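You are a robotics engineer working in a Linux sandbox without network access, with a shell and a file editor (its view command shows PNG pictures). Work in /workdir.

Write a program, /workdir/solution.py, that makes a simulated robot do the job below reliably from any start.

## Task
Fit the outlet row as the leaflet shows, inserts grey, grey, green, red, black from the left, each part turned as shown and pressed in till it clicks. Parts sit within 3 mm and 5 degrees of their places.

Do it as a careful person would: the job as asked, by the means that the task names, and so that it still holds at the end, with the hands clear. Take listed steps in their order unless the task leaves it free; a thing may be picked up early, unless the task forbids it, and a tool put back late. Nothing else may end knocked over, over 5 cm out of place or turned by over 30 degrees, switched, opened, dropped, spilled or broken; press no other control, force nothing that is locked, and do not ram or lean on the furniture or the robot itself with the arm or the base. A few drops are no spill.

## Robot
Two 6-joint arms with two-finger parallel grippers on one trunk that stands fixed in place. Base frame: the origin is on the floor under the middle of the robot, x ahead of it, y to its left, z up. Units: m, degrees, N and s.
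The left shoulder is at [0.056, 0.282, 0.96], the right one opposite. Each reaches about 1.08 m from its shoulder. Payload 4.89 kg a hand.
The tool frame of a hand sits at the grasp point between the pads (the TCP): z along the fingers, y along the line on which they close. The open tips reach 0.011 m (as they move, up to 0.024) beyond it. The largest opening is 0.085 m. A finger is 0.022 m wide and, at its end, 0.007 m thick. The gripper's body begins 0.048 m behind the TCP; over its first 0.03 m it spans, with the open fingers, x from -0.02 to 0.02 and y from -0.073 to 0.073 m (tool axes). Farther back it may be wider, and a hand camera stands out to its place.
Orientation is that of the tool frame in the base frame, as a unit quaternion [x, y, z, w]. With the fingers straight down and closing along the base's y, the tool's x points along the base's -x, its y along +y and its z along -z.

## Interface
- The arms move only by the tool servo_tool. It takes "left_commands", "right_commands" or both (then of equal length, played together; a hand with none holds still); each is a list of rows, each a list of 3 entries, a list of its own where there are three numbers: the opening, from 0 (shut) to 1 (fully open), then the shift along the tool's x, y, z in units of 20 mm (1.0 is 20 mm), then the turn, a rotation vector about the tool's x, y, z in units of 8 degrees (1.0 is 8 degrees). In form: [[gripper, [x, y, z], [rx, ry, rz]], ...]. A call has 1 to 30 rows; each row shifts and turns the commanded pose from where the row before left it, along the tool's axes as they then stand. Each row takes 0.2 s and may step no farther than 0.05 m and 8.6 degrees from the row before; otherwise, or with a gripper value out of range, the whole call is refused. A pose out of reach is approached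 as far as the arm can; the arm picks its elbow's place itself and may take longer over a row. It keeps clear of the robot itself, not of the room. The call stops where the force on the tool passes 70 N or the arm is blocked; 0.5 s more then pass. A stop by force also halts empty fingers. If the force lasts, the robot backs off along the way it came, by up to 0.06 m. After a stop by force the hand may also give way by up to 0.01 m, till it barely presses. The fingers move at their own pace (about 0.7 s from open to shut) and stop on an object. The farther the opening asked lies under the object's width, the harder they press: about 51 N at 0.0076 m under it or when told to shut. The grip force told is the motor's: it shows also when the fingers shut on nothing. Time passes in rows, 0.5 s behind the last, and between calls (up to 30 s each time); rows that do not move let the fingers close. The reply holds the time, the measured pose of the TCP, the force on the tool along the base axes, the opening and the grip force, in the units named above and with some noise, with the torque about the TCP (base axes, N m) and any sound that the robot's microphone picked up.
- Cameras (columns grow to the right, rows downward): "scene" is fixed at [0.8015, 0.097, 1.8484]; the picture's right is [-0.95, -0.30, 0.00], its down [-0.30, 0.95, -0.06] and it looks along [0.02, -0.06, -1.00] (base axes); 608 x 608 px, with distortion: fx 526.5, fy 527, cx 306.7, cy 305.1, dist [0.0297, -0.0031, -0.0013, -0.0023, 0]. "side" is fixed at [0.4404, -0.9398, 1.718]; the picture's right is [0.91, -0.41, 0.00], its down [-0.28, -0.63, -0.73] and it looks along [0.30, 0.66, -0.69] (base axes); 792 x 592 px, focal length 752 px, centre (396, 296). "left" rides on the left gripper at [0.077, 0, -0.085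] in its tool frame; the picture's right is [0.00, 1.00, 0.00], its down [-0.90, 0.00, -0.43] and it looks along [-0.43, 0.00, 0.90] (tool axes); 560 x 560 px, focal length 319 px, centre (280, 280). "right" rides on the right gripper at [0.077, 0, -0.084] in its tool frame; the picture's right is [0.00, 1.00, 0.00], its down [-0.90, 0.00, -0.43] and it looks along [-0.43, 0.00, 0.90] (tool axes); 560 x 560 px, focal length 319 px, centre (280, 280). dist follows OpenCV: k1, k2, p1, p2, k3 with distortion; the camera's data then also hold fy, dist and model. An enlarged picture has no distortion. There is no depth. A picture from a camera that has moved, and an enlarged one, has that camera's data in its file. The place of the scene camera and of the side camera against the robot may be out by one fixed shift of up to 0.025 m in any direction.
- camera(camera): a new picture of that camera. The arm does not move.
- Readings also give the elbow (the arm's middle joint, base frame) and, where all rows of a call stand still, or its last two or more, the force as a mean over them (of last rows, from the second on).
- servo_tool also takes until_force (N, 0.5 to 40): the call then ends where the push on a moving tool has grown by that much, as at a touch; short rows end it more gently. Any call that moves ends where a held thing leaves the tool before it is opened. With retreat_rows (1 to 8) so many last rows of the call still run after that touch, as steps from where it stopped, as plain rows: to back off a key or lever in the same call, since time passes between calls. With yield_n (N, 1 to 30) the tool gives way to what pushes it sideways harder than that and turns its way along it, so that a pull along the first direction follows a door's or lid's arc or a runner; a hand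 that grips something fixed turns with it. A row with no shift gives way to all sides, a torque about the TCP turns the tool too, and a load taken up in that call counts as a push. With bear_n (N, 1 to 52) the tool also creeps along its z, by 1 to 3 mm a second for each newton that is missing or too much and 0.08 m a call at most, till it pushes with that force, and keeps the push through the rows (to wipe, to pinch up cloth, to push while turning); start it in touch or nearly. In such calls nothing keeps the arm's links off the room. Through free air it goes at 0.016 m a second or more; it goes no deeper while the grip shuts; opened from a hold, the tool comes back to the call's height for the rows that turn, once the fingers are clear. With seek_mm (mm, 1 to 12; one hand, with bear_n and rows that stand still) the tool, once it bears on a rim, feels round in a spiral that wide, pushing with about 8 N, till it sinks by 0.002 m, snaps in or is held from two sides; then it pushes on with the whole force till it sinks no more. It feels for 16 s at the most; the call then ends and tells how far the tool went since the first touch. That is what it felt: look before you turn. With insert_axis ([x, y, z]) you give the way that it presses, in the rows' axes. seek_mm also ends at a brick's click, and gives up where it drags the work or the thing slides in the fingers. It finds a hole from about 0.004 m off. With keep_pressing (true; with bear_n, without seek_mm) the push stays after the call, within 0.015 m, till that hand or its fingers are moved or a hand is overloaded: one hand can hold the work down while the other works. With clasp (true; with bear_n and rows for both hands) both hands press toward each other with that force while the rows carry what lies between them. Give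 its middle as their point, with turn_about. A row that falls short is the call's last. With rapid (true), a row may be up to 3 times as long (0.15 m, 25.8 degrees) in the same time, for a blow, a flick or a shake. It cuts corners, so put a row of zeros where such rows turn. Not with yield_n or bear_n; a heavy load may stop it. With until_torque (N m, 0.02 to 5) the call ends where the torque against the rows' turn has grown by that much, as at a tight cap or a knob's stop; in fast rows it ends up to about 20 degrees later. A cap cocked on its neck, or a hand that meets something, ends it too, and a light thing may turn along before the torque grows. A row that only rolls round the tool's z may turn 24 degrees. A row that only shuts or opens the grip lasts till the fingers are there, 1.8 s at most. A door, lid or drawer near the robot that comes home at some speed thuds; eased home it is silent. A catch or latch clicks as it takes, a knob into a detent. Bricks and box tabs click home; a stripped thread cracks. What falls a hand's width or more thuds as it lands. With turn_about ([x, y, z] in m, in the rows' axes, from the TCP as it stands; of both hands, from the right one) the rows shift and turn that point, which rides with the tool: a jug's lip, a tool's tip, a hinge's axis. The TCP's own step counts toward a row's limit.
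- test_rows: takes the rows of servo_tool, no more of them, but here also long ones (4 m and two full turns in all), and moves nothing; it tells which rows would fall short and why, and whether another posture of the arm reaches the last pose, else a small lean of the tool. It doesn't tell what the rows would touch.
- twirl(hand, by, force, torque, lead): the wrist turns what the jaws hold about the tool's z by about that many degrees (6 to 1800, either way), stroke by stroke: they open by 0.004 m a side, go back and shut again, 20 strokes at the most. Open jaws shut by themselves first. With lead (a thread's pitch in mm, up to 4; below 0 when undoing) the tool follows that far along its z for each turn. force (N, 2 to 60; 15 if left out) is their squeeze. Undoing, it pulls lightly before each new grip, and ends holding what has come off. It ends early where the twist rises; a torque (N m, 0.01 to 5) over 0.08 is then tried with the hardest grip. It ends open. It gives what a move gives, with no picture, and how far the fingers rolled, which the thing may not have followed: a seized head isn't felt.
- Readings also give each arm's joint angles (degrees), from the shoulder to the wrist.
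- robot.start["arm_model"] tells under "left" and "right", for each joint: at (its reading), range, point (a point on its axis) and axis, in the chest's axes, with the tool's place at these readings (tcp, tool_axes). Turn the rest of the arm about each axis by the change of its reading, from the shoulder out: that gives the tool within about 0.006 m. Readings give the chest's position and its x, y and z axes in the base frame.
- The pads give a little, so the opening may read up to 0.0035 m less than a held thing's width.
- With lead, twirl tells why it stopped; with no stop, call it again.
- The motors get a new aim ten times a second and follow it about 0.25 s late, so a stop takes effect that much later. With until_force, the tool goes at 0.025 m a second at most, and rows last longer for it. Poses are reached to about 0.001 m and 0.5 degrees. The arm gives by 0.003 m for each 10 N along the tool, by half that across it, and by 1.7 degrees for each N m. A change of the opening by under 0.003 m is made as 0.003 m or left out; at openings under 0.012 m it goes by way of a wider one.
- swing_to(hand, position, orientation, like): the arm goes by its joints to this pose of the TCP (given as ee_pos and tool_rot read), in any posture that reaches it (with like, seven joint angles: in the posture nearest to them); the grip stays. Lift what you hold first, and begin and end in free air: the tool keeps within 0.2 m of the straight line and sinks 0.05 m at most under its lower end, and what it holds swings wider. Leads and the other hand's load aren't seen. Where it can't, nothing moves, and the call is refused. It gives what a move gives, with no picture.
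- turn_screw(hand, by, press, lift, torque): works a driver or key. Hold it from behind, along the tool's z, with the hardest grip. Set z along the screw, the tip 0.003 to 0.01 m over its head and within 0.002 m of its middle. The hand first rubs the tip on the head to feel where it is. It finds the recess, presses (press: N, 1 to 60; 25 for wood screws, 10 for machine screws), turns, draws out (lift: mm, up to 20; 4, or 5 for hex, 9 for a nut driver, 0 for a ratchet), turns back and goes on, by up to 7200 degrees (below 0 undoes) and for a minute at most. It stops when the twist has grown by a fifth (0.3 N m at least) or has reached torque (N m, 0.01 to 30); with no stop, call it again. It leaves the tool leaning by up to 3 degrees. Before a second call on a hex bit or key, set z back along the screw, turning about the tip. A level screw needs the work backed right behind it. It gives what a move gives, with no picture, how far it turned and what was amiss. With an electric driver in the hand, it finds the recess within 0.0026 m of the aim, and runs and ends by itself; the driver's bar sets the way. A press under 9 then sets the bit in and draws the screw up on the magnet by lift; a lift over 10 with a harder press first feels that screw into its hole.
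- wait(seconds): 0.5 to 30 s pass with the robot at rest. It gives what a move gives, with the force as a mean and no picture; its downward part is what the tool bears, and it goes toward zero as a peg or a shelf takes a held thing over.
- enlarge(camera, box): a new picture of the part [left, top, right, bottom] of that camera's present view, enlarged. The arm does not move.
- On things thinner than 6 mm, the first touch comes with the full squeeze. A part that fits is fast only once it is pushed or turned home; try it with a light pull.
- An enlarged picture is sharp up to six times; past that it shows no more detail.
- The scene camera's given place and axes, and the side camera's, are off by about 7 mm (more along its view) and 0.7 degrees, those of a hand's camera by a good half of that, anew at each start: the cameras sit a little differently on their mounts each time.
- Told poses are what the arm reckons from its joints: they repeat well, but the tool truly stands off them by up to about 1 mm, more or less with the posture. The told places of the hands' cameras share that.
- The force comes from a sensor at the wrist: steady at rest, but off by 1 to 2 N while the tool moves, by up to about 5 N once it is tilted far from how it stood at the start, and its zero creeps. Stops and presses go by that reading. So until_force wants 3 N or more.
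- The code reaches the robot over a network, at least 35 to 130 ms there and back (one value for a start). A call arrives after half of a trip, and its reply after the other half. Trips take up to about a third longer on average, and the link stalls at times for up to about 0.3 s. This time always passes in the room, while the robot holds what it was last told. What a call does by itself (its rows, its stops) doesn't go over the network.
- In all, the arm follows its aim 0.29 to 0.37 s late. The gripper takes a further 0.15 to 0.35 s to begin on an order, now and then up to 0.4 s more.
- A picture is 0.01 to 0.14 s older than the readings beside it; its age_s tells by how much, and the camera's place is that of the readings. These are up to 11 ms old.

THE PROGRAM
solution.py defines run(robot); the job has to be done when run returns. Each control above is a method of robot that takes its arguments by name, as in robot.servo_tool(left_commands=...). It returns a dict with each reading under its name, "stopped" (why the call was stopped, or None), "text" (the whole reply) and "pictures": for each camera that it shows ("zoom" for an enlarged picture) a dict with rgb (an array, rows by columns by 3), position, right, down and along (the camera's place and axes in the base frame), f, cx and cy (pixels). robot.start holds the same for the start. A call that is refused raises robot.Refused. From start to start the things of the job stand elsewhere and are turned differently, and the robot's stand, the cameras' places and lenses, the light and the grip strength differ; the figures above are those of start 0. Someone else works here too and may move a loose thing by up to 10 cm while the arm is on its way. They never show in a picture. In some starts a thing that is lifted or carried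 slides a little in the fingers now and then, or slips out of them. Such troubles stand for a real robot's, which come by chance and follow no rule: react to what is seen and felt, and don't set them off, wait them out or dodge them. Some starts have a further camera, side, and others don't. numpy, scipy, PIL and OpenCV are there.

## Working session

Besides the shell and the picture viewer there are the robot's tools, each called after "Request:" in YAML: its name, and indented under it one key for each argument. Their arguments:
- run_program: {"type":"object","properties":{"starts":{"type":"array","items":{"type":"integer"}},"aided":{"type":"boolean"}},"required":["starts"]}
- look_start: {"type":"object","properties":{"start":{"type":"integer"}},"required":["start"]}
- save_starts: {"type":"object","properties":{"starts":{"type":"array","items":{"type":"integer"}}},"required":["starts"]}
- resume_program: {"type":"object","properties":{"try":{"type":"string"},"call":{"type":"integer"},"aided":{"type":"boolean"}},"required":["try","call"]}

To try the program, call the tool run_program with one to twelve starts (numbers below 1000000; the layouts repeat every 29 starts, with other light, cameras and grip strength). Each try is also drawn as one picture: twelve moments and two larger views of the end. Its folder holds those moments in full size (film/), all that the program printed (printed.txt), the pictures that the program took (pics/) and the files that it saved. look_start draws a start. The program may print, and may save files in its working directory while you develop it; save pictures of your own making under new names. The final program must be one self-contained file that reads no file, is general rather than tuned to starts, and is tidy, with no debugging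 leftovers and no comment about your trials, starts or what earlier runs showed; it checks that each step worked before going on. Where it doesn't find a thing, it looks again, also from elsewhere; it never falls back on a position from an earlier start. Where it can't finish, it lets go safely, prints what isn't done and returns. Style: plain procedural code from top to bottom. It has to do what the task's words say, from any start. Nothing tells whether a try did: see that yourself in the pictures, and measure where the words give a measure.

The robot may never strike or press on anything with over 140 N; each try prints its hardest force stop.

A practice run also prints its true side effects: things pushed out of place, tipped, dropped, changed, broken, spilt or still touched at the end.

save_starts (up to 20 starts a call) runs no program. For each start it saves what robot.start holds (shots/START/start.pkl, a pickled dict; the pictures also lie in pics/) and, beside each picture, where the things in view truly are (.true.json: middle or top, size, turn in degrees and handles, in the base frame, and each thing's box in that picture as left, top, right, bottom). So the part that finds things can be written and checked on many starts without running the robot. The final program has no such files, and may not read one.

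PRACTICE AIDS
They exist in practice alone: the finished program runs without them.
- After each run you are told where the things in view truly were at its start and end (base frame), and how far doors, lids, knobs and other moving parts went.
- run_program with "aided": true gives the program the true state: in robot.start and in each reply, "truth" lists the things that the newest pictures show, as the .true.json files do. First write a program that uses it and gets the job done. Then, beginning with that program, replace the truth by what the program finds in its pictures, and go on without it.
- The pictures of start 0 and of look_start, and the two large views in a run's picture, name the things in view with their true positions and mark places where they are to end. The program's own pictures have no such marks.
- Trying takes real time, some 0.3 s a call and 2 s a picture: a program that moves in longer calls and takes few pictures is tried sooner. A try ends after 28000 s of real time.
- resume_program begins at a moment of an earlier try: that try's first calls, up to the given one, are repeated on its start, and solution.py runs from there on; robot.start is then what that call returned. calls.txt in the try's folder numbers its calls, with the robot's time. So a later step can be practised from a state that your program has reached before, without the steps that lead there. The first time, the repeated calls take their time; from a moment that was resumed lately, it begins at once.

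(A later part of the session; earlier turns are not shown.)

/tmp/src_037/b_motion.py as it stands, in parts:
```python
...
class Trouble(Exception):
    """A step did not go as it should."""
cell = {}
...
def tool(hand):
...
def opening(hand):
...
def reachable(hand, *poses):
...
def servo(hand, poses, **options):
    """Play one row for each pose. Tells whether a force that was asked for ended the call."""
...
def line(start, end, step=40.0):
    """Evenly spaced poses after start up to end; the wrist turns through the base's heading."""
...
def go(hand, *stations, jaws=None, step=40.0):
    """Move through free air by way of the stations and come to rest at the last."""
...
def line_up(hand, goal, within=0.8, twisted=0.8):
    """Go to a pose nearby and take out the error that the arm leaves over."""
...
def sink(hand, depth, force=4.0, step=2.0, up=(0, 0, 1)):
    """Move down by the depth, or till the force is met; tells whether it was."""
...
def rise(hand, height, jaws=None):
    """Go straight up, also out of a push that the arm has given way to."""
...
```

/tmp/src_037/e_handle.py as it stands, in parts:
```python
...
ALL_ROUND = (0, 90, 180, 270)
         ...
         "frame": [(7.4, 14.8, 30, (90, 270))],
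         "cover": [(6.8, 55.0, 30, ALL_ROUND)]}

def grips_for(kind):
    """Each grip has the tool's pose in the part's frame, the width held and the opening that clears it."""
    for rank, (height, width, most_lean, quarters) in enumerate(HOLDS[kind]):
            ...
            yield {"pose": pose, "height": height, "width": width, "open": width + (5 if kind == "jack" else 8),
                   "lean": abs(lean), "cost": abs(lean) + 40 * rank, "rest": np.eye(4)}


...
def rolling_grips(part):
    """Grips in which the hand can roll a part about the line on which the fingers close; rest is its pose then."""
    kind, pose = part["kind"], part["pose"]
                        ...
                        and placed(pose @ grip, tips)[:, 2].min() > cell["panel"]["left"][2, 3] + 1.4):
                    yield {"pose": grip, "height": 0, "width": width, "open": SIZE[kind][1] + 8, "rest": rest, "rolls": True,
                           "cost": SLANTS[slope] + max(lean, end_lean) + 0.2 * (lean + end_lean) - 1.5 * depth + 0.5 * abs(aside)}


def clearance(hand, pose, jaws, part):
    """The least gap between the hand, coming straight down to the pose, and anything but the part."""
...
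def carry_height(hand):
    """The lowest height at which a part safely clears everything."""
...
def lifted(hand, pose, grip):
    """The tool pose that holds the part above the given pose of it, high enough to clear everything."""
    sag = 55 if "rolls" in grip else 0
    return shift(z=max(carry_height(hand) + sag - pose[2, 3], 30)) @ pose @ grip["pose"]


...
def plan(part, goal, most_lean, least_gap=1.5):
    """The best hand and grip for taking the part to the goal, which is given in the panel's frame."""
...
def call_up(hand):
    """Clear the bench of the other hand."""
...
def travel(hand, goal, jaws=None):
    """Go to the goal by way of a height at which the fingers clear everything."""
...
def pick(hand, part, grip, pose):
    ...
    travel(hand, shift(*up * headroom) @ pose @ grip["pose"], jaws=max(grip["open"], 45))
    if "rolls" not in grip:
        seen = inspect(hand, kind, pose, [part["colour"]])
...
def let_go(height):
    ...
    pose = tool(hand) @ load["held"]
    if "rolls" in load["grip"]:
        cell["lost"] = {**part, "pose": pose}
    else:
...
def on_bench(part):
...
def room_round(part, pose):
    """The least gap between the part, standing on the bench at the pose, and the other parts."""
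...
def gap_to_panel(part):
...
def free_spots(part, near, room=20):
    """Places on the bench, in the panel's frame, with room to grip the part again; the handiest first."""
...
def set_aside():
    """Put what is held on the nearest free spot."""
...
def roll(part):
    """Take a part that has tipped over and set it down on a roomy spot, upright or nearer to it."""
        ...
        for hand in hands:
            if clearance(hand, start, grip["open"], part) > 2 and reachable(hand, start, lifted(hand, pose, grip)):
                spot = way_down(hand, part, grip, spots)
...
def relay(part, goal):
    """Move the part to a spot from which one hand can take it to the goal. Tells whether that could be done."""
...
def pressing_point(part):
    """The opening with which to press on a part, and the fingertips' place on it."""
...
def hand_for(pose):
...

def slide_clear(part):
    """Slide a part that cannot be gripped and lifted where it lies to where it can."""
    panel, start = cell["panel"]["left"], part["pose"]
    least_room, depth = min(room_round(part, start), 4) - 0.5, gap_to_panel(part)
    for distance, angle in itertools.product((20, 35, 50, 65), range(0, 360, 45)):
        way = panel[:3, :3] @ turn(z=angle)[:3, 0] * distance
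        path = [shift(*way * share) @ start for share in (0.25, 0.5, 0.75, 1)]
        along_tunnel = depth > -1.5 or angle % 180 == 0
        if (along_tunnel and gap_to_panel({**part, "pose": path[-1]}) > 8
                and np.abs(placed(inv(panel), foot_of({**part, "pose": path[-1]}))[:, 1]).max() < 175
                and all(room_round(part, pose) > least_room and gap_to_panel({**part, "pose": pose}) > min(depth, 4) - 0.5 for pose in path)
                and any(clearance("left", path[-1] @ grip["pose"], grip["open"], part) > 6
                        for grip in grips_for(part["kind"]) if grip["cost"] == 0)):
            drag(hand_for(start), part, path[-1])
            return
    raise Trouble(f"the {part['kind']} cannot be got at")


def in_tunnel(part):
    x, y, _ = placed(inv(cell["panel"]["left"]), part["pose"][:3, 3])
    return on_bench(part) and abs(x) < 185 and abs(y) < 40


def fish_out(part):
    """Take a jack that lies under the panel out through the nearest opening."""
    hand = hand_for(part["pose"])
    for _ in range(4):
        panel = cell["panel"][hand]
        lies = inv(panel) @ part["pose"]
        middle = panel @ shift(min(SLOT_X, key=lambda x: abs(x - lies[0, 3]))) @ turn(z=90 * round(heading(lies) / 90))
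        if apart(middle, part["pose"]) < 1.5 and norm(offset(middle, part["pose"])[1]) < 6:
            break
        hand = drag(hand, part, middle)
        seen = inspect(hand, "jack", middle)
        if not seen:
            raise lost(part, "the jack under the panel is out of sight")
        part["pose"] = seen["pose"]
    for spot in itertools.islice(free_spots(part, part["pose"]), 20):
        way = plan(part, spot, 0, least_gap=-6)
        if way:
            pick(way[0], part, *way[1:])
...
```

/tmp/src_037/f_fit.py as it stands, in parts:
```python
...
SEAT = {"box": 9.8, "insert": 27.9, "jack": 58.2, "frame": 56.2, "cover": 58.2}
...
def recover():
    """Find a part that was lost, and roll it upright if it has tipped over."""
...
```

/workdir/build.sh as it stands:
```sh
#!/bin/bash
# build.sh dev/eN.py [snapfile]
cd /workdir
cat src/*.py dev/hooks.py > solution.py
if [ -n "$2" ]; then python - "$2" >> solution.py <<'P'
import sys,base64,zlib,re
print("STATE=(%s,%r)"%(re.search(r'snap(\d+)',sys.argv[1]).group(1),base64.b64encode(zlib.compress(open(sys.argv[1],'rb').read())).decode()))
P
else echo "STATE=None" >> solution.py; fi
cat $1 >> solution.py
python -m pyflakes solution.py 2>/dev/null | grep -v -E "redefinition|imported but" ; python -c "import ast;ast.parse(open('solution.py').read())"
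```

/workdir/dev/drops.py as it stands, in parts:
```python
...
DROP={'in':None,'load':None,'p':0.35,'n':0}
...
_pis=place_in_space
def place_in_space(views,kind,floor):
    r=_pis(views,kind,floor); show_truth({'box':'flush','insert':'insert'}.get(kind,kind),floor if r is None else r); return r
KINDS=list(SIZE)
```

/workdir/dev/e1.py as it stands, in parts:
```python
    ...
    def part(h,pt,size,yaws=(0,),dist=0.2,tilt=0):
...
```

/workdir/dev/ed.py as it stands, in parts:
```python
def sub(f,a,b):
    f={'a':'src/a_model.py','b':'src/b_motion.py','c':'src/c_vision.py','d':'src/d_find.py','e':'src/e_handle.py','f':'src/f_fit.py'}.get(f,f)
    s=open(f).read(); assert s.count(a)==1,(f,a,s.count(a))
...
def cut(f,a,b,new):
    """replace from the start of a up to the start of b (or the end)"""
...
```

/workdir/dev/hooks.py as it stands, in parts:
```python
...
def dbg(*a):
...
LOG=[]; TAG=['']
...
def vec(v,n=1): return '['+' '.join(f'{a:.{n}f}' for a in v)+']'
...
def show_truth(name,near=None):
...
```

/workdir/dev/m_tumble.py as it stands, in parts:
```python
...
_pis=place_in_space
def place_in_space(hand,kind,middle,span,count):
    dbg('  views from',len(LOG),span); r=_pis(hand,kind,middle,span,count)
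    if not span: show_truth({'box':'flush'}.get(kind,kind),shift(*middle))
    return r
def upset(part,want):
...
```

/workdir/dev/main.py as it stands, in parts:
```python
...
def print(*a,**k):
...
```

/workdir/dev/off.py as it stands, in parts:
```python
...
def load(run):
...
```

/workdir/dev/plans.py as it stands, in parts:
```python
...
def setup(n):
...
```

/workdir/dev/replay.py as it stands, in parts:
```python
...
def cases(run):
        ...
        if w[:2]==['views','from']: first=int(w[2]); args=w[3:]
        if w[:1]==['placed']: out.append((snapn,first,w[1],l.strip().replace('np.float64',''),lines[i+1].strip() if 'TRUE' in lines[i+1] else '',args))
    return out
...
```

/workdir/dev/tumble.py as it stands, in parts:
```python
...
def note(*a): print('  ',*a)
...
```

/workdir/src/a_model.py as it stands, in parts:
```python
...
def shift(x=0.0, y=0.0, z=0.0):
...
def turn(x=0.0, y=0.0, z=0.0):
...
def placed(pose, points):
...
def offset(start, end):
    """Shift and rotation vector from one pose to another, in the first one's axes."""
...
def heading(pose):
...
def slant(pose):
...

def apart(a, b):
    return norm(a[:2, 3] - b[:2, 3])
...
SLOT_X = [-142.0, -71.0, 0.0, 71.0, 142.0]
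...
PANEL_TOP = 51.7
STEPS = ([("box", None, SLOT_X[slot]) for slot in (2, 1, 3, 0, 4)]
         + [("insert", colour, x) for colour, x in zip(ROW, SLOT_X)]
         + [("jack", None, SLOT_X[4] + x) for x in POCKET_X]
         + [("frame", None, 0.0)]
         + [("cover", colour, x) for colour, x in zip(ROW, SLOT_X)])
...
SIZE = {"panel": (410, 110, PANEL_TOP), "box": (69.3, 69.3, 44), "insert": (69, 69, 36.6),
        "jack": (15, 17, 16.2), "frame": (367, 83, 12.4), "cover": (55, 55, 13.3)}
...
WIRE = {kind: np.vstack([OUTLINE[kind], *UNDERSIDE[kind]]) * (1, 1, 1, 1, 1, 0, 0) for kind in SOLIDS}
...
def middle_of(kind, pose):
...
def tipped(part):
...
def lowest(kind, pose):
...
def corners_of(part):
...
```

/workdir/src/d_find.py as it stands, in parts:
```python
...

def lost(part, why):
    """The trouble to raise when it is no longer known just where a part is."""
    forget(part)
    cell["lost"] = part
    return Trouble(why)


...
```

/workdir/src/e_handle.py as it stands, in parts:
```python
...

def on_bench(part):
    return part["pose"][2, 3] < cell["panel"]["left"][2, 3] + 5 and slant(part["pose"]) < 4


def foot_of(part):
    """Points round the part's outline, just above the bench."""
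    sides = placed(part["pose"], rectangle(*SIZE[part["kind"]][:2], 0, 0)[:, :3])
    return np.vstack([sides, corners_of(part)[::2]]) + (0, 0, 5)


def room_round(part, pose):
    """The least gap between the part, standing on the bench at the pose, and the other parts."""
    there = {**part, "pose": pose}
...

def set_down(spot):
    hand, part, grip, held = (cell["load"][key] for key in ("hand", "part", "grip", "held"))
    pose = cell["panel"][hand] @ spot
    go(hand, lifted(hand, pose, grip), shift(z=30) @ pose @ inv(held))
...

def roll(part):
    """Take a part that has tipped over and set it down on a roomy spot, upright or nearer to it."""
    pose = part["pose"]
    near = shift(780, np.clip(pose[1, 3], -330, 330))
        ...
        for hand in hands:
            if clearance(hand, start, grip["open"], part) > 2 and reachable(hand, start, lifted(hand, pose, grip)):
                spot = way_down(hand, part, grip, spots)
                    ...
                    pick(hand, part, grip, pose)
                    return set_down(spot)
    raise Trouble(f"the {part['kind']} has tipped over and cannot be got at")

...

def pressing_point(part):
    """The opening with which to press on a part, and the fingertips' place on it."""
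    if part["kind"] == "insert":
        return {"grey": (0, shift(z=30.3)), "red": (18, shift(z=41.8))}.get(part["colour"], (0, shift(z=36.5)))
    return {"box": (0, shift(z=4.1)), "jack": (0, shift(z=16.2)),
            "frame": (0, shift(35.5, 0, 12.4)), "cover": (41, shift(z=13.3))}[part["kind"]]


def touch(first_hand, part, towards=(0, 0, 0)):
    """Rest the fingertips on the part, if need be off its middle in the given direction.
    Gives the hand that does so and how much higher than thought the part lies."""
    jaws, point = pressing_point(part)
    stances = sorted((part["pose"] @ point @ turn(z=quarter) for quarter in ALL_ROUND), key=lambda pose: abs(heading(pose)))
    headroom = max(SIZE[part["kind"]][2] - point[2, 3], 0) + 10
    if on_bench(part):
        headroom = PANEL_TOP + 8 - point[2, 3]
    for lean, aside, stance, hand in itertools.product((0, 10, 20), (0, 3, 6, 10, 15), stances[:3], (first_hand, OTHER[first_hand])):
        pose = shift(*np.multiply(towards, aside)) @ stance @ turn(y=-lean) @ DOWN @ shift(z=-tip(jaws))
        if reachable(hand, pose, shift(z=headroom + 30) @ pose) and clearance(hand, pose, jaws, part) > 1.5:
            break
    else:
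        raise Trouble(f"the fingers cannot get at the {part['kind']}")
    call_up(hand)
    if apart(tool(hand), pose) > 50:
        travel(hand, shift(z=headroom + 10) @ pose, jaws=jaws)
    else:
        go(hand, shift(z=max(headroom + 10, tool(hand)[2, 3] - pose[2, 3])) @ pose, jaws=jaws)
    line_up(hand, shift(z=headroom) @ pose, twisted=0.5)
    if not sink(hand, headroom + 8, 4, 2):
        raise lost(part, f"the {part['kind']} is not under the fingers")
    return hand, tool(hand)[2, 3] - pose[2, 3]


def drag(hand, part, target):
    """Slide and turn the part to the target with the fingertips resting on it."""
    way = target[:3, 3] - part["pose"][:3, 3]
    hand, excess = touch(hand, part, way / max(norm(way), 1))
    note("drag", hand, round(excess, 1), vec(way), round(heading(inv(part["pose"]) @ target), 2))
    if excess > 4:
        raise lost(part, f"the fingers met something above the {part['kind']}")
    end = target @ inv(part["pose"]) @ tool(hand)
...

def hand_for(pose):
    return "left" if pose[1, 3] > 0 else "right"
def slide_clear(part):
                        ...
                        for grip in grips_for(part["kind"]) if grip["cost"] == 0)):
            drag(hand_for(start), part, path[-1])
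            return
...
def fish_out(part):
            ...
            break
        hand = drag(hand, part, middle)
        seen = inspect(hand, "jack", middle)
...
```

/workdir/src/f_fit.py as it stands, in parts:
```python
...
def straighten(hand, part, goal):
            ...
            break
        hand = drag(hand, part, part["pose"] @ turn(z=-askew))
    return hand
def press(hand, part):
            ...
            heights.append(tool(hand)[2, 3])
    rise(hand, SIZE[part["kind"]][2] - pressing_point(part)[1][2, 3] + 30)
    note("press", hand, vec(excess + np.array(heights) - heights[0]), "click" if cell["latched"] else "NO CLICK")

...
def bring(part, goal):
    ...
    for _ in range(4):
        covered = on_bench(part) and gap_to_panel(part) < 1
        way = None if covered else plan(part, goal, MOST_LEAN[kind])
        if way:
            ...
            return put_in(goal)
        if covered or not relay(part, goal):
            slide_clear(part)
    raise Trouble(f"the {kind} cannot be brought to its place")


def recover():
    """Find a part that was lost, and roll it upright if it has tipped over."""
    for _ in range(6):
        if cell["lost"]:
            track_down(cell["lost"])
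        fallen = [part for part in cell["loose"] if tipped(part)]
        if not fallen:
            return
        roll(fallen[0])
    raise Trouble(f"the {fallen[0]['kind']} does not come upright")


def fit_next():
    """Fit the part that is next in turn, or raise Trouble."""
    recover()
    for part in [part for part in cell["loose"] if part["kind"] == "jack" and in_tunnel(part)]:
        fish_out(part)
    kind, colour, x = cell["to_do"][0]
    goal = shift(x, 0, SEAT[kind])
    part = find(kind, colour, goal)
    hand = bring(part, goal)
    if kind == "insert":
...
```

```bash
cd /workdir; python - <<'E'
exec(open('dev/ed.py').read())
sub('a','''def apart(a, b):''','''def level(pose):
    """The level pose at the same place that is headed like the most nearly level of the pose's axes."""
    x, y, _ = pose[:3, np.abs(pose[2, :3]).argmin()]
    return shift(*pose[:3, 3]) @ turn(z=np.degrees(np.arctan2(y, x)))


def apart(a, b):''')
cut('e','def on_bench(part):','def room_round','''def on_bench(part):
    return lowest(part["kind"], part["pose"]) < cell["panel"]["left"][2, 3] + 5


def foot_of(part):
    """Points all over the part's plan, just above the bench."""
    points = placed(part["pose"], WIRE[part["kind"]][::2, :3])
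    points[:, 2] = cell["panel"]["left"][2, 3] + 5
    return points


''')
cut('e','def pressing_point(part):','def hand_for','''def pressing_point(part):
    """The opening with which to press on a part, and the fingertips' pose on it; if it slants, at its highest."""
    kind, pose = part["kind"], part["pose"]
    if slant(pose) > 4:
        points = placed(pose, WIRE[kind][:, :3])
        return 0, shift(*points[points[:, 2] > points[:, 2].max() - 3].mean(0) - pose[:3, 3]) @ level(pose)
    if kind == "insert":
        jaws, x, z = {"grey": (0, 0, 30.3), "red": (18, 0, 41.8)}.get(part["colour"], (0, 0, 36.5))
    else:
        jaws, x, z = {"box": (0, 0, 4.1), "jack": (0, 0, 16.2), "frame": (0, 35.5, 12.4), "cover": (41, 0, 13.3)}[kind]
    return jaws, pose @ shift(x, 0, z)


def touch(first_hand, part, towards=(0, 0, 0)):
    """Rest the fingertips on the part, if need be off its middle in the given direction.
    Gives the hand that does so and how much higher than thought the part lies."""
    jaws, point = pressing_point(part)
    stances = sorted((point @ turn(z=quarter) for quarter in ALL_ROUND), key=lambda pose: abs(heading(pose)))
    headroom = max(corners_of(part)[:, 2].max(), cell["panel"][first_hand][2, 3] + PANEL_TOP, point[2, 3]) + 10 - point[2, 3]
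    asides = (0, 2, 4, 6, 8, 11, 15)
    for lean, aside, stance, hand in itertools.product((0, 10, 20), asides, stances[:3], (first_hand, OTHER[first_hand])):
        pose = shift(*np.multiply(towards, aside)) @ stance @ turn(y=-lean) @ DOWN @ shift(z=-tip(jaws))
        if reachable(hand, pose, shift(z=headroom + 30) @ pose) and clearance(hand, pose, jaws, part) > 1.5:
            break
    else:
        raise Trouble(f"the fingers cannot get at the {part['kind']}")
    call_up(hand)
    if apart(tool(hand), pose) > 50:
        travel(hand, shift(z=headroom + 10) @ pose, jaws=jaws)
    else:
        go(hand, shift(z=max(headroom + 10, tool(hand)[2, 3] - pose[2, 3])) @ pose, jaws=jaws)
    line_up(hand, shift(z=headroom) @ pose, twisted=0.5)
    if not sink(hand, headroom + (14 if tipped(part) else 8), 4, 2):
        raise lost(part, f"the {part['kind']} is not under the fingers")
    return hand, tool(hand)[2, 3] - pose[2, 3]


def lift_off(hand):
    rise(hand, carry_height(hand) + 25 - tool(hand)[2, 3])


def drag(hand, part, move):
    """Slide and turn the part by the move, given in the base frame, with the fingertips resting on it."""
    way = placed(move, part["pose"][:3, 3]) - part["pose"][:3, 3]
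    hand, excess = touch(hand, part, way / max(norm(way), 1))
    note("drag", hand, round(excess, 1), vec(way), round(heading(move), 2))
    if excess > 4:
        raise lost(part, f"the fingers met something above the {part['kind']}")
    end = move @ tool(hand)
    servo(hand, line(tool(hand), end, 2.5) + [end] * 2, bear_n=6)
    note("dragged", vec(np.r_[offset(end, tool(hand))]))
    part["pose"] = move @ part["pose"]
    lift_off(hand)
    return hand


''')
sub('f','''hand = drag(hand, part, part["pose"] @ turn(z=-askew))''','''hand = drag(hand, part, part["pose"] @ turn(z=-askew) @ inv(part["pose"]))''')
sub('f','''    rise(hand, SIZE[part["kind"]][2] - pressing_point(part)[1][2, 3] + 30)
''','''    lift_off(hand)
''')
sub('e','''drag(hand_for(start), part, path[-1])''','''drag(hand_for(start), part, shift(*way))''')
sub('e','''hand = drag(hand, part, middle)''','''hand = drag(hand, part, middle @ inv(part["pose"]))''')
E
cat dev/plans.py
```

```text
exec(open('dev/off.py').read())
COL={'power':'grey','charger':'green','aerial':'red','data':'black'}
def setup(n):
    r=Fake(); r.start=pickle.load(open(f'shots/{n}/start.pkl','rb')); begin(r)
    T=[]
    for f in glob.glob(f'shots/{n}/pics/*.true.json'):
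        for t in json.load(open(f))['things']:
            if not any(t['name']==u['name'] and t['centre']==u['centre'] for u in T): T.append(t)
    for h in SIDE: cell['panel'][h]=shift(820,0,740)@turn(z=-90)
    for t in T:
        w=t['name'].split()
        k={'box':'box','insert':'insert','jack':'jack','frame':'frame','cover':'cover'}.get(w[-1])
        if not k: continue
        p=shift(t['centre'][0]*1000,t['centre'][1]*1000,740)@turn(z=t['yaw'])
        cell['loose'].append(dict(kind=k,colour=COL.get(w[0]),pose=as_in_leaflet(p,'left')))
    return T
if __name__=='__main__' and len(sys.argv)>1:
  for n in range(29):
    setup(n); out=[]
    for kind,colour,x in STEPS:
        goal=shift(x,0,SEAT[kind])
        c=[p for p in cell['loose'] if (p['kind'],p['colour'])==(kind,colour)]
        if not c: out.append(f'[no {kind} {colour}]'); continue
        part=min(c,key=lambda part: apart(part["pose"], cell["panel"]["left"] @ goal))
        w=plan(part,goal,MOST_LEAN[kind])
        if not w:
            rel=any(plan(part,s,30) for s in itertools.islice(free_spots(part, cell['panel']['left'] @ shift(goal[0, 3], -120)), 0, 60, 6))
            out.append(f"{kind} {colour} {np.round(part['pose'][:2,3])} {heading(part['pose']):.0f} {'relay' if rel else 'STUCK'}")
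        forget(part); cell['fitted'].append({**part,'pose':cell['panel']['left']@goal})
    print(n,out,flush=True)
```

```bash
cd /workdir; python - <<'E'
exec(open('dev/ed.py').read())
sub('e','''    points = placed(part["pose"], WIRE[part["kind"]][::2, :3])
''','''    points = np.vstack([placed(part["pose"], WIRE[part["kind"]][::2, :3]), corners_of(part)])
''')
sub('e','''def roll(part):
    """Take a part that has tipped over and set it down on a roomy spot, upright or nearer to it."""
''','''def roll(part, least_gap=2.0):
    """Take a part that has tipped over and set it down on a roomy spot, upright or nearer to it. Tells whether it could."""
''')
sub('e','''clearance(hand, start, grip["open"], part) > 2 and''','''clearance(hand, start, grip["open"], part) > least_gap and''')
sub('e','''                    return set_down(spot)
    raise Trouble(f"the {part['kind']} has tipped over and cannot be got at")''','''                    set_down(spot)
                    return True
    return False''')
E
cat > dev/tips.py <<'E'
sys_argv=__import__('sys').argv[:]; __import__('sys').argv[1:]=[]
exec(open('dev/plans.py').read())
import random
seed=int(sys_argv[1]); R=random.Random(seed)
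NOTES=[]
def note(*a): NOTES.append(a)
def pick(*a): pass
def set_down(*a): pass
def drag(h,p,m): NOTES.append(('drag',np.round(m[:2,3]))); p['pose']=m@p['pose']; return h
def case():
    n=R.randrange(29); setup(n); cell['leaflet']={'left':215,'right':215}; k=R.randrange(18)
    for i,(kind,colour,x) in enumerate(STEPS[:k+1]):
        goal=cell['panel']['left']@shift(x,0,SEAT[kind])
        c=[p for p in cell['loose'] if (p['kind'],p['colour'])==(kind,colour)]
        if not c: return None
        part=min(c,key=lambda part: apart(part["pose"],goal)); forget(part)
        if i<k: cell['fitted'].append({**part,'pose':goal})
    if kind=='frame': return None
    s=R.choice([0,R.random()]); mid=part['pose'][:3,3]*(1-s)+goal[:3,3]*s+[R.gauss(0,20),R.gauss(0,20),0]
    t=R.choice({'box':[85,85,180],'insert':[180],'jack':[90,90,180],'cover':[180]}[kind])
    p=turn(z=R.uniform(0,360))@turn(y=t)@turn(z=R.choice(ALL_ROUND))@shift(z=-SIZE[kind][2]/2)
    p=shift(mid[0],mid[1],740-lowest(kind,p))@p; part={**part,'pose':p}
    if gap_to_panel(part)<0 or room_round(part,p)<0 or mid[0]<640: return None
    cell['loose'].append(part); return n,part
if __name__=='__main__':
  done=0
  while done<int(sys_argv[2]):
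    c=case()
    if not c: continue
    done+=1; n,part=c; NOTES.clear(); t=time.time(); ok=roll(part); dt=time.time()-t
    head=f"{n} {part['kind']} {np.round(middle_of(part['kind'],part['pose'])[:2])} s{slant(part['pose']):.0f} panel {gap_to_panel(part):.0f} room {room_round(part,part['pose']):.0f}"
    if not ok and 'make_room' in globals():
        try:
            for i in range(3):
                make_room(part)
                if roll(part): ok='later'; break
        except Trouble as t: NOTES.append((str(t),))
    print('OK' if ok is True else 'LATER' if ok else 'FAIL',head,'|',*[(a[0],a[2],a[4]) if a[0]=='roll' else a for a in NOTES],f'{dt:.0f}s',flush=True)
E
nproc; for s in 1 2 3 4; do (OMP_NUM_THREADS=1 timeout 500 python dev/tips.py $s 40 > /tmp/tips$s.txt 2>&1 &) ; done; sleep 240; cat /tmp/tips?.txt | awk '{print $1,$3}' | sort | uniq -c; grep -h -v "^OK" /tmp/tips?.txt | head -40
```

```text
2
      2 FAIL jack
     59 OK box
     24 OK cover
     61 OK insert
     14 OK jack
FAIL 2 jack [ 738. -160.] s90 panel 17 room 93 | 28s
FAIL 2 jack [ 772. -227.] s90 panel 13 room 34 | 15s
```

```bash
cd /workdir; python - <<'E'
exec(open('dev/ed.py').read())
sub('e','def roll(part, least_gap=2.0):','def roll(part):')
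sub('e','part) > least_gap and reachable(hand, start, lifted','part) > 2 and reachable(hand, start, lifted')
sub('e','''"cover": [(6.8, 55.0, 30, ALL_ROUND)]}''','''"cover": [(6.8, 55.0, 30, ALL_ROUND), (10.9, 55.0, 0, ALL_ROUND)]}''')
cut('e','def slide_clear(part):',None,'''def slide_clear(part):
    """Slide a part that cannot be gripped and lifted where it lies to where it has more room."""
    panel, start = cell["panel"]["left"], part["pose"]
    room, depth = room_round(part, start), gap_to_panel(part)
    covered = depth < -1.5 and slant(start) < 4
    for distance, angle in itertools.product((20, 35, 50, 65), (0, 180) if covered else range(0, 360, 45)):
        way = panel[:3, :3] @ turn(z=angle)[:3, 0] * distance
        path = [{**part, "pose": shift(*way * share) @ start} for share in (0.25, 0.5, 0.75, 1)]
        end = path[-1]
        if (gap_to_panel(end) < 8 or np.abs(placed(inv(panel), foot_of(end))[:, 1]).max() > 175
                or any(room_round(part, there["pose"]) < min(room, 4) - 0.5 or gap_to_panel(there) < min(depth, 4) - 0.5 for there in path)):
            continue
        if slant(start) > 4:
            better = min(room_round(part, end["pose"]), gap_to_panel(end)) > min(room, depth, 30) + 12
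        else:
            better = any(clearance("left", end["pose"] @ grip["pose"], grip["open"], part) > 6
                         for grip in grips_for(part["kind"]) if grip["cost"] == 0)
        if better:
            drag(hand_for(start), part, shift(*way))
            return
    raise Trouble(f"the {part['kind']} cannot be got at")


def in_tunnel(part):
    x, y, _ = placed(inv(cell["panel"]["left"]), part["pose"][:3, 3])
    return part["kind"] == "jack" and on_bench(part) and abs(x) < 185 and abs(y) < 40


def fish_out(part):
    """Take a jack that lies under the panel out through the nearest opening."""
    hand, fallen = hand_for(part["pose"]), tipped(part)
    if fallen:
        # It is nearly a cube, so it can be slid and gripped as if it stood upright.
        under = np.r_[middle_of("jack", part["pose"])[:2], cell["panel"][hand][2, 3]]
        part["pose"] = shift(*under - part["pose"][:3, 3]) @ level(part["pose"])
    for _ in range(4):
        panel = cell["panel"][hand]
        lies = inv(panel) @ part["pose"]
        middle = panel @ shift(min(SLOT_X, key=lambda x: abs(x - lies[0, 3]))) @ turn(z=90 * round(heading(lies) / 90))
        if apart(middle, part["pose"]) < 1.5 and norm(offset(middle, part["pose"])[1]) < 6:
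            break
        hand = drag(hand, part, middle @ inv(part["pose"]))
        seen = not fallen and inspect(hand, "jack", middle)
        if not seen:
            return mislay(part)
        part["pose"] = seen["pose"]
    for spot in itertools.islice(free_spots(part, part["pose"]), 20):
        way = plan(part, spot, 0, least_gap=-6)
        if way:
            pick(way[0], part, {**way[1], "tumbles": fallen}, way[2])
            return set_aside()
    raise Trouble("the jack under the panel cannot be reached")
''')
s=open('src/e_handle.py').read()
s=s.replace('"rest": np.eye(4)}','"rest": np.eye(4), "tumbles": False}').replace('"rolls": True','"tumbles": True')
s=s.replace('"rolls" not in grip','not grip["tumbles"]').replace('"rolls" in grip','grip["tumbles"]').replace('"rolls" in load["grip"]','load["grip"]["tumbles"]')
s=s.replace('''cell["lost"] = {**part, "pose": pose}''','''mislay({**part, "pose": pose})''')
open('src/e_handle.py','w').write(s)
sub('e','''    """Each grip has the tool's pose in the part's frame, the width held and the opening that clears it."""''','''    """Each grip has the tool's pose in the part's frame, the width held and the opening that clears it,
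    the part's pose on the spot where it is set down, and whether it may tumble when let go there."""''')
sub('e','''    """Grips in which the hand can roll a part about the line on which the fingers close; rest is its pose then."""''','''    """Grips in which the hand can roll a part about the line on which the fingers close."""''')
sub('d','''def lost(part, why):
    """The trouble to raise when it is no longer known just where a part is."""
    forget(part)
    cell["lost"] = part
    return Trouble(why)
''','''def mislay(part):
    """Note that it is no longer known just how a part lies."""
    forget(part)
    cell["lost"] = part


def lost(part, why):
    mislay(part)
    return Trouble(why)
''')
sub('f','''        covered = on_bench(part) and gap_to_panel(part) < 1
''','''        covered = on_bench(part) and slant(part["pose"]) < 4 and gap_to_panel(part) < 1
''')
sub('f','''        if covered or not relay(part, goal):
            slide_clear(part)
''','''        if not covered and relay(part, goal):
            continue
        if not on_bench(part):
            way = (cell["panel"]["left"] @ goal - part["pose"])[:2, 3]
            drag(hand_at_work(), part, shift(*way * 15 / max(norm(way), 15)))
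            raise lost(part, f"the {kind} was stuck on the panel")
        slide_clear(part)
''')
cut('f','def recover():','    kind, colour, x = cell["to_do"][0]','''def recover():
    """Find a part that was lost, get jacks out from under the panel, and roll what has tipped over upright."""
    for _ in range(8):
        if cell["lost"]:
            track_down(cell["lost"])
        awkward = [part for part in cell["loose"] if in_tunnel(part) or tipped(part)]
        if not awkward:
            return
        part = awkward[0]
        if in_tunnel(part):
            fish_out(part)
        elif not roll(part):
            slide_clear(part)
            mislay(part)
    raise Trouble(f"the {part['kind']} does not come upright")


def fit_next():
    """Fit the part that is next in turn, or raise Trouble."""
    recover()
''')
sub('dev/tips.py',"if not ok and 'make_room' in globals():","if not ok:")
sub('dev/tips.py',"make_room(part)","slide_clear(part)")
sub('dev/drops.py','''def place_in_space(views,kind,floor):
    r=_pis(views,kind,floor); show_truth({'box':'flush','insert':'insert'}.get(kind,kind),floor if r is None else r); return r''','''def place_in_space(hand,kind,middle,span,count):
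    dbg('  views from',len(LOG),span); r=_pis(hand,kind,middle,span,count)
    if not span or r is None: show_truth({'box':'flush'}.get(kind,kind),shift(*middle))
    return r''')
E
grep -n "rolls" src/*.py; ./build.sh dev/main.py runs/037_start119/snap94.pkl
```

```text
(no output)
```

```bash
cd /workdir; sed -i 's/^STOP=99/STOP=1/' solution.py; grep -n "^STOP" solution.py
```

```text
1687:STOP=1
```

Request:
resume_program:
  try: "037_start119"
  call: 94

```text
start 119: the program ran to its end; ended at 520 s after 168 calls; force stops 0; side effects: none; picture: runs/038_start119/film.png
truly, at the start (base frame, m): flush box middle [0.949, 0.237, 0.762], turned -89.0 degrees; flush box middle [0.696, 0.091, 0.762], turned -81.0 degrees; flush box middle [0.708, 0.0, 0.762], turned -90.0 degrees; flush box middle [0.681, -0.103, 0.762], turned -86.0 degrees; flush box middle [0.951, -0.276, 0.762], turned -83.0 degrees; power insert middle [0.727, 0.28, 0.758], turned -16.0 degrees; power insert middle [0.814, 0.426, 0.758], turned -50.0 degrees; charger insert middle [0.838, 0.311, 0.758], turned -102.0 degrees; aerial insert middle [0.978, 0.365, 0.761], turned 41.0 degrees; data insert middle [0.678, 0.4, 0.758], turned -76.0 degrees; network jack middle [0.826, -0.095, 0.748], turned -99.0 degrees; network jack middle [0.769, -0.288, 0.748], turned -75.0 degrees; five-way frame middle [0.951, -0.009, 0.746], turned -89.0 degrees; power cover middle [0.699, -0.392, 0.747], turned -51.0 degrees; power cover middle [0.825, -0.28, 0.747], turned -1.0 degrees; charger cover middle [0.688, -0.304, 0.747], turned -92.0 degrees
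truly, at the end (base frame, m): flush box middle [0.949, 0.237, 0.762], turned -89.0 degrees; flush box middle [0.696, 0.091, 0.762], turned -81.0 degrees; flush box middle [0.82, 0.0, 0.772], turned -90.0 degrees; flush box middle [0.681, -0.103, 0.762], turned -86.0 degrees; flush box middle [0.951, -0.276, 0.762], turned -83.0 degrees; power insert middle [0.727, 0.28, 0.758], turned -16.0 degrees; power insert middle [0.814, 0.426, 0.758], turned -50.0 degrees; charger insert middle [0.838, 0.311, 0.758], turned -102.0 degrees; aerial insert middle [0.978, 0.365, 0.761], turned 41.0 degrees; data insert middle [0.678, 0.4, 0.758], turned -76.0 degrees; network jack middle [0.7, -0.203, 0.748], turned 90.0 degrees; network jack middle [0.769, -0.288, 0.748], turned -75.0 degrees; five-way frame middle [0.951, -0.009, 0.746], turned -89.0 degrees; power cover middle [0.699, -0.392, 0.747], turned -51.0 degrees; power cover middle [0.825, -0.28, 0.747], turned -1.0 degrees; charger cover middle [0.688, -0.304, 0.747], turned -92.0 degrees
The row is complete: every part clicked home.
```

```bash
cd /workdir; sed 's/np.float64//g' runs/038_start119/dbg.txt | grep -v blob | cut -c1-150 | head -40
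```

```text
SNAP 94 ('box', None, 0.0)
  drag right -1.8 [-5.9 12.0 0.0] -2.83
  dragged [-1.6 1.5 0.0 -0.4 0.1 0.1]
  placed jack ('[822.0 -72.5 747.3]', 89, (739.4))
  placed jack ('[821.5 -72.8 747.3]', 91, (739.6))
  drag right -1.7 [-1.3 2.0 0.0] 0.36
  dragged [-0.6 0.2 0.1 0.1 -0.2 -0.1]
  placed jack ('[820.5 -70.1 754.5]', 108, (744.6))
  placed jack ('[820.6 -70.4 746.9]', 91, (739.3))
  gripped 16.5 43.7 [-0.1 0.4 0.2]
  set down [0.8 -0.1 -0.0]
  placed jack ('[710.9 -164.6 746.9]', 90, (739.1))
  placed jack ('[710.9 -164.6 747.1]', 90, (739.6))
  inspect right box None [890.4 -266.4 739.9] yaw 6.6 [0.42 0.  ] []
  drag right -0.1 [-0.0 -20.0 0.0] 0.0
  dragged [-0.0 0.9 0.0 -0.1 -0.0 0.0]
  placed jack ('[710.6 -183.8 747.5]', 90, (739.8))
  placed jack ('[710.7 -183.9 747.0]', 89, (739.4))
  inspect right box None [901.0 -268.6 739.9] yaw 6.5 [0.31 0.52] []
  roll right 89 -> 30 [719.6 -184.0 768.4] yaw -0.4 tilt [27.9 -0.2] -> [699.9 -196.5 768.3] yaw -90.1 tilt [0.0 28.6]
  gripped 16.7 52.1 [-0.4 0.3 0.9]
  set down [0.0 -0.6 0.5]
  placed jack ('[700.1 -202.1 747.6]', 1, (739.3))
  placed jack ('[700.1 -202.0 747.9]', 1, (739.7))
  inspect right jack None [699.8 -202.1 740.4] yaw -90.2 tilt [0.1 -0.7] [0.92 1.  ] [0.75]
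  inspect right box None [898.8 -271.6 739.9] yaw 6.6 [0.36 0.58] []
  direct right 0 [707.9 -1.6 790.4] yaw -0.1
  inspect right box None [708.1 0.1 740.2] yaw -90.2 [1. 1.] []
  gripped 69.3 18.0 [0.2 -0.5 0.3]
  held [-0.31 -0.11 -0.18] 0.9 free [-0.3 -0.3 -0.3 -0.3 0.0 -0.1] 0.85
  goal [-0.00 -0.31 -0.00] 0.78
  left over 8.5 of 42.0 [0.2 0.2 -8.5 -0.0 0.0 0.1]
  press right [-0.3 -0.5 -1.6] click
END 1 fitted
```

```bash
cd /workdir; cat dev/drops.py dev/main.py > /tmp/mm.py; ./build.sh /tmp/mm.py
cat > dev/dstat.py <<'E'
import sys,re,glob
for d in sorted(glob.glob(f'runs/{sys.argv[1]}_start*'),key=lambda d:int(d.split('start')[1])):
    out=[];cur=None
    for l in open(d+'/dbg.txt'):
        l=l.replace('np.float64','').strip(); w=l.split()
        if not w: continue
        if w[0]=='DROP' or 'slipped' in l and w[0]=='TROUBLE' and not (out and out[-1].startswith('\n  DROP')): out.append('\n  '+(' '.join(w[:5]) if w[0]=='DROP' else 'SLIP '+w[4]))
        elif w[0].startswith('TROUBLE') and 'slipped' not in l: out.append('!'+' '.join(w[1:])[:60]+'!')
        elif w[0]=='TROUBLE': out.append(f'@{w[1]}/{w[2]}')
        elif w[0]=='views': second=w[3]=='0'
        elif w[0]=='placed':
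            m=re.search(r"\[(\S+) (\S+) (\S+)\]', (\d+)",l)
            if not m: out.append('none')
            elif second: out.append(f"({float(m[1]):.0f},{float(m[2]):.0f},{float(m[3]):.0f} s{m[4]})")
            else: out.append('.')
        elif w[0] in('roll','relay'): out.append(w[0])
        elif w[0]=='drag' and '[0.0 0.0 0.0]' not in l.replace('-0.0','0.0'): out.append('drag')
        elif 'pop' in l: out.append('POP')
        elif w[0]=='END': out.insert(0,l)
    print(d.split('start')[1],f"({int(d.split('start')[1])%29})",*out)
E
```

```text
(no output)
```

Request:
run_program:
  starts: [0,1,2,4,9,11]
  aided: true

```text
start 0: the program ran to its end; ended at 1173 s after 654 calls; force stops 0; side effects: none; picture: runs/039_start0/film.png
truly, at the start (base frame, m): flush box middle [1.001, 0.244, 0.762], turned -96.0 degrees; flush box middle [0.675, 0.104, 0.762], turned -75.0 degrees; flush box middle [0.708, -0.006, 0.762], turned -87.0 degrees; flush box middle [0.689, -0.1, 0.762], turned -80.0 degrees; flush box middle [0.933, -0.259, 0.762], turned -88.0 degrees; power insert middle [0.683, 0.214, 0.758], turned -12.0 degrees; power insert middle [0.818, 0.414, 0.758], turned -102.0 degrees; charger insert middle [0.821, 0.302, 0.758], turned -68.0 degrees; aerial insert middle [0.976, 0.375, 0.761], turned 5.0 degrees; data insert middle [0.691, 0.377, 0.758], turned -57.0 degrees; network jack middle [0.727, -0.173, 0.748], turned -61.0 degrees; network jack middle [0.712, -0.225, 0.748], turned -85.0 degrees; five-way frame middle [0.95, 0.0, 0.746], turned -90.0 degrees; power cover middle [0.662, -0.421, 0.747], turned -92.0 degrees; power cover middle [0.803, -0.245, 0.747], turned 18.0 degrees; charger cover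 middle [0.715, -0.285, 0.747], turned -105.0 degrees
truly, at the end (base frame, m): flush box middle [0.82, 0.142, 0.772], turned -90.0 degrees; flush box middle [0.82, 0.071, 0.772], turned -90.0 degrees; flush box middle [0.82, 0.0, 0.772], turned -90.0 degrees; flush box middle [0.82, -0.071, 0.772], turned -90.0 degrees; flush box middle [0.82, -0.142, 0.772], turned -90.0 degrees; power insert middle [0.82, 0.142, 0.786], turned -90.0 degrees; power insert middle [0.82, 0.071, 0.786], turned -90.0 degrees; charger insert middle [0.82, 0.0, 0.786], turned -90.0 degrees; aerial insert middle [0.82, -0.071, 0.789], turned -90.0 degrees; data insert middle [0.82, -0.142, 0.786], turned -90.0 degrees; network jack middle [0.82, -0.132, 0.807], turned -90.0 degrees; network jack middle [0.82, -0.153, 0.807], turned -90.0 degrees; five-way frame middle [0.82, 0.0, 0.803], turned -90.0 degrees; power cover middle [0.82, 0.071, 0.805], turned -90.0 degrees; power cover middle [0.82, 0.142, 0.805], turned -90.0 degrees; charger cover middle [0.82, 0.0, 0.805], turned 90.0 degrees
The row is complete: every part clicked home.

start 1: the program ran to its end; ended at 3113 s after 1932 calls; force stops 0; side effects: none; picture: runs/039_start1/film.png
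truly, at the start (base frame, m): flush box middle [0.925, 0.272, 0.762], turned -86.0 degrees; flush box middle [0.678, 0.101, 0.762], turned -95.0 degrees; flush box middle [0.701, 0.003, 0.762], turned -97.0 degrees; flush box middle [0.688, -0.114, 0.762], turned -96.0 degrees; flush box middle [0.948, -0.258, 0.762], turned -70.0 degrees; power insert middle [0.723, 0.255, 0.758], turned -27.0 degrees; power insert middle [0.863, 0.371, 0.758], turned -98.0 degrees; charger insert middle [0.825, 0.28, 0.758], turned -94.0 degrees; aerial insert middle [0.966, 0.4, 0.761], turned 27.0 degrees; data insert middle [0.707, 0.422, 0.758], turned -87.0 degrees; network jack middle [0.671, -0.185, 0.748], turned -104.0 degrees; network jack middle [0.732, -0.22, 0.748], turned -108.0 degrees; five-way frame middle [0.939, -0.009, 0.746], turned -88.0 degrees; power cover middle [0.696, -0.416, 0.747], turned -83.0 degrees; power cover middle [0.82, -0.248, 0.747], turned -14.0 degrees; charger cover middle [0.722, -0.282, 0.747], turned -87.0 degrees
truly, at the end (base frame, m): flush box middle [0.82, 0.142, 0.772], turned -90.0 degrees; flush box middle [0.82, 0.071, 0.772], turned -90.0 degrees; flush box middle [0.82, 0.0, 0.772], turned -90.0 degrees; flush box middle [0.82, -0.071, 0.772], turned -90.0 degrees; flush box middle [0.82, -0.142, 0.772], turned -90.0 degrees; power insert middle [0.82, 0.142, 0.786], turned -90.0 degrees; power insert middle [0.82, 0.071, 0.786], turned -90.0 degrees; charger insert middle [0.82, 0.0, 0.786], turned -90.0 degrees; aerial insert middle [0.82, -0.071, 0.789], turned -90.0 degrees; data insert middle [0.82, -0.142, 0.786], turned -90.0 degrees; network jack middle [0.82, -0.132, 0.807], turned -90.0 degrees; network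 jack middle [0.82, -0.153, 0.807], turned -90.0 degrees; five-way frame middle [0.82, 0.0, 0.803], turned -90.0 degrees; power cover middle [0.82, 0.071, 0.805], turned -90.0 degrees; power cover middle [0.82, 0.142, 0.805], turned -89.0 degrees; charger cover middle [0.82, -0.001, 0.807], turned -90.0 degrees
Not fitted: green cover, red cover, black cover.

start 2: the program ran to its end; ended at 3136 s after 1963 calls; force stops 0; side effects: none; picture: runs/039_start2/film.png
truly, at the start (base frame, m): flush box middle [0.943, 0.245, 0.762], turned -94.0 degrees; flush box middle [0.696, 0.148, 0.762], turned -82.0 degrees; flush box middle [0.682, 0.03, 0.762], turned -79.0 degrees; flush box middle [0.678, -0.081, 0.762], turned -74.0 degrees; flush box middle [0.942, -0.272, 0.762], turned -85.0 degrees; power insert middle [0.73, 0.252, 0.758], turned 7.0 degrees; power insert middle [0.835, 0.4, 0.758], turned -87.0 degrees; charger insert middle [0.825, 0.262, 0.758], turned -93.0 degrees; aerial insert middle [0.951, 0.36, 0.761], turned -25.0 degrees; data insert middle [0.707, 0.379, 0.758], turned -83.0 degrees; network jack middle [0.811, -0.24, 0.748], turned -112.0 degrees; network jack middle [0.707, -0.164, 0.748], turned -99.0 degrees; five-way frame middle [0.955, -0.011, 0.746], turned -90.0 degrees; power cover middle [0.736, -0.442, 0.747], turned -118.0 degrees; power cover middle [0.81, -0.307, 0.747], turned -19.0 degrees; charger cover middle [0.724, -0.295, 0.747], turned -81.0 degrees
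truly, at the end (base frame, m): flush box middle [0.82, 0.142, 0.772], turned -90.0 degrees; flush box middle [0.82, 0.071, 0.772], turned -90.0 degrees; flush box middle [0.82, 0.0, 0.772], turned -90.0 degrees; flush box middle [0.82, -0.071, 0.772], turned -90.0 degrees; flush box middle [0.82, -0.142, 0.772], turned -90.0 degrees; power insert middle [0.82, 0.142, 0.786], turned -90.0 degrees; power insert middle [0.82, 0.071, 0.786], turned -90.0 degrees; charger insert middle [0.82, 0.0, 0.786], turned -90.0 degrees; aerial insert middle [0.82, -0.071, 0.789], turned 90.0 degrees; data insert middle [0.82, -0.142, 0.786], turned -90.0 degrees; network jack middle [0.82, -0.132, 0.807], turned -90.0 degrees; network jack middle [0.82, -0.153, 0.807], turned -90.0 degrees; five-way frame middle [0.82, 0.0, 0.803], turned -90.0 degrees; power cover middle [0.736, -0.442, 0.747], turned -118.0 degrees; power cover middle [0.82, 0.141, 0.807], turned -90.0 degrees; charger cover middle [0.724, -0.295, 0.747], turned -81.0 degrees
Not fitted: grey cover, grey cover, green cover, red cover, black cover.

start 4: the program ran to its end; ended at 3078 s after 1899 calls; force stops 0; side effects: none; picture: runs/039_start4/film.png
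truly, at the start (base frame, m): flush box middle [0.929, 0.268, 0.762], turned -84.0 degrees; flush box middle [0.705, 0.151, 0.762], turned -99.0 degrees; flush box middle [0.69, -0.003, 0.762], turned -93.0 degrees; flush box middle [0.677, -0.112, 0.762], turned -105.0 degrees; flush box middle [0.946, -0.245, 0.762], turned -71.0 degrees; power insert middle [0.68, 0.261, 0.758], turned -14.0 degrees; power insert middle [0.816, 0.419, 0.758], turned -98.0 degrees; charger insert middle [0.809, 0.289, 0.758], turned -82.0 degrees; aerial insert middle [0.93, 0.383, 0.761], turned 29.0 degrees; data insert middle [0.687, 0.372, 0.758], turned -105.0 degrees; network jack middle [0.711, -0.178, 0.748], turned -93.0 degrees; network jack middle [0.743, -0.251, 0.748], turned -104.0 degrees; five-way frame middle [0.943, 0.002, 0.746], turned -89.0 degrees; power cover middle [0.661, -0.29, 0.747], turned -91.0 degrees; power cover middle [0.841, -0.287, 0.747], turned -11.0 degrees; charger cover middle [0.748, -0.317, 0.747], turned -89.0 degrees
truly, at the end (base frame, m): flush box middle [0.82, 0.142, 0.772], turned -90.0 degrees; flush box middle [0.82, 0.071, 0.772], turned -90.0 degrees; flush box middle [0.82, 0.0, 0.772], turned -90.0 degrees; flush box middle [0.82, -0.071, 0.772], turned -90.0 degrees; flush box middle [0.82, -0.142, 0.772], turned -90.0 degrees; power insert middle [0.82, 0.142, 0.786], turned -90.0 degrees; power insert middle [0.82, 0.071, 0.786], turned -90.0 degrees; charger insert middle [0.82, 0.0, 0.786], turned -90.0 degrees; aerial insert middle [0.82, -0.071, 0.789], turned -90.0 degrees; data insert middle [0.82, -0.142, 0.786], turned -90.0 degrees; network jack middle [0.82, -0.132, 0.807], turned -90.0 degrees; network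 jack middle [0.82, -0.153, 0.807], turned -90.0 degrees; five-way frame middle [0.82, 0.0, 0.803], turned -90.0 degrees; power cover middle [0.661, -0.29, 0.747], turned -91.0 degrees; power cover middle [0.82, 0.141, 0.807], turned -89.0 degrees; charger cover middle [0.748, -0.317, 0.747], turned -89.0 degrees
Not fitted: grey cover, grey cover, green cover, red cover, black cover.

start 9: the program ran to its end; ended at 1122 s after 659 calls; force stops 0; side effects: none; picture: runs/039_start9/film.png
truly, at the start (base frame, m): flush box middle [0.954, 0.255, 0.762], turned -73.0 degrees; flush box middle [0.697, 0.13, 0.762], turned -73.0 degrees; flush box middle [0.698, 0.026, 0.762], turned -88.0 degrees; flush box middle [0.699, -0.081, 0.762], turned -86.0 degrees; flush box middle [0.949, -0.25, 0.762], turned -116.0 degrees; power insert middle [0.73, 0.265, 0.758], turned 7.0 degrees; power insert middle [0.788, 0.37, 0.758], turned -90.0 degrees; charger insert middle [0.841, 0.279, 0.758], turned -87.0 degrees; aerial insert middle [0.982, 0.386, 0.761], turned 23.0 degrees; data insert middle [0.664, 0.406, 0.758], turned -87.0 degrees; network jack middle [0.712, -0.177, 0.748], turned -61.0 degrees; network jack middle [0.727, -0.245, 0.748], turned -74.0 degrees; five-way frame middle [0.953, -0.001, 0.746], turned -91.0 degrees; power cover middle [0.698, -0.41, 0.747], turned -95.0 degrees; power cover middle [0.789, -0.274, 0.747], turned -22.0 degrees; charger cover middle [0.671, -0.301, 0.747], turned -88.0 degrees
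truly, at the end (base frame, m): flush box middle [0.82, 0.142, 0.772], turned -90.0 degrees; flush box middle [0.82, 0.071, 0.772], turned -90.0 degrees; flush box middle [0.82, 0.0, 0.772], turned -90.0 degrees; flush box middle [0.82, -0.071, 0.772], turned -90.0 degrees; flush box middle [0.82, -0.142, 0.772], turned -90.0 degrees; power insert middle [0.82, 0.142, 0.786], turned -90.0 degrees; power insert middle [0.82, 0.071, 0.786], turned -90.0 degrees; charger insert middle [0.82, 0.0, 0.786], turned -90.0 degrees; aerial insert middle [0.82, -0.071, 0.789], turned -90.0 degrees; data insert middle [0.82, -0.142, 0.786], turned -89.0 degrees; network jack middle [0.82, -0.132, 0.807], turned -89.0 degrees; network jack middle [0.82, -0.153, 0.807], turned -89.0 degrees; five-way frame middle [0.82, 0.0, 0.803], turned -90.0 degrees; power cover middle [0.82, 0.071, 0.805], turned -90.0 degrees; power cover middle [0.82, 0.142, 0.805], turned -90.0 degrees; charger cover middle [0.82, 0.0, 0.805], turned -90.0 degrees
The row is complete: every part clicked home.

start 11: the program ran to its end; ended at 1339 s after 727 calls; force stops 0; side effects: none; picture: runs/039_start11/film.png
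truly, at the start (base frame, m): flush box middle [0.937, 0.268, 0.762], turned -97.0 degrees; flush box middle [0.686, 0.105, 0.762], turned -99.0 degrees; flush box middle [0.703, -0.012, 0.762], turned -84.0 degrees; flush box middle [0.7, -0.118, 0.762], turned -86.0 degrees; flush box middle [0.941, -0.251, 0.762], turned -78.0 degrees; power insert middle [0.687, 0.233, 0.758], turned 3.0 degrees; power insert middle [0.84, 0.387, 0.758], turned -102.0 degrees; charger insert middle [0.82, 0.27, 0.758], turned -81.0 degrees; aerial insert middle [0.997, 0.365, 0.761], turned 7.0 degrees; data insert middle [0.695, 0.371, 0.758], turned -81.0 degrees; network jack middle [0.842, -0.238, 0.748], turned -115.0 degrees; network jack middle [0.649, -0.233, 0.748], turned -109.0 degrees; five-way frame middle [0.936, -0.003, 0.746], turned -90.0 degrees; power cover middle [0.706, -0.422, 0.747], turned -79.0 degrees; power cover middle [0.798, -0.307, 0.747], turned 9.0 degrees; charger cover middle [0.683, -0.295, 0.747], turned -77.0 degrees
truly, at the end (base frame, m): flush box middle [0.82, 0.142, 0.772], turned -90.0 degrees; flush box middle [0.82, 0.071, 0.772], turned -90.0 degrees; flush box middle [0.82, 0.0, 0.772], turned -90.0 degrees; flush box middle [0.82, -0.071, 0.772], turned -90.0 degrees; flush box middle [0.82, -0.142, 0.772], turned -90.0 degrees; power insert middle [0.82, 0.142, 0.786], turned -90.0 degrees; power insert middle [0.82, 0.071, 0.786], turned -90.0 degrees; charger insert middle [0.82, 0.0, 0.786], turned -90.0 degrees; aerial insert middle [0.82, -0.071, 0.789], turned -90.0 degrees; data insert middle [0.82, -0.142, 0.786], turned -90.0 degrees; network jack middle [0.82, -0.132, 0.807], turned -91.0 degrees; network jack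 middle [0.82, -0.153, 0.807], turned -90.0 degrees; five-way frame middle [0.82, 0.0, 0.803], turned -90.0 degrees; power cover middle [0.82, 0.071, 0.805], turned -90.0 degrees; power cover middle [0.82, 0.142, 0.805], turned -90.0 degrees; charger cover middle [0.82, 0.0, 0.805], turned -90.0 degrees
The row is complete: every part clicked home.
```

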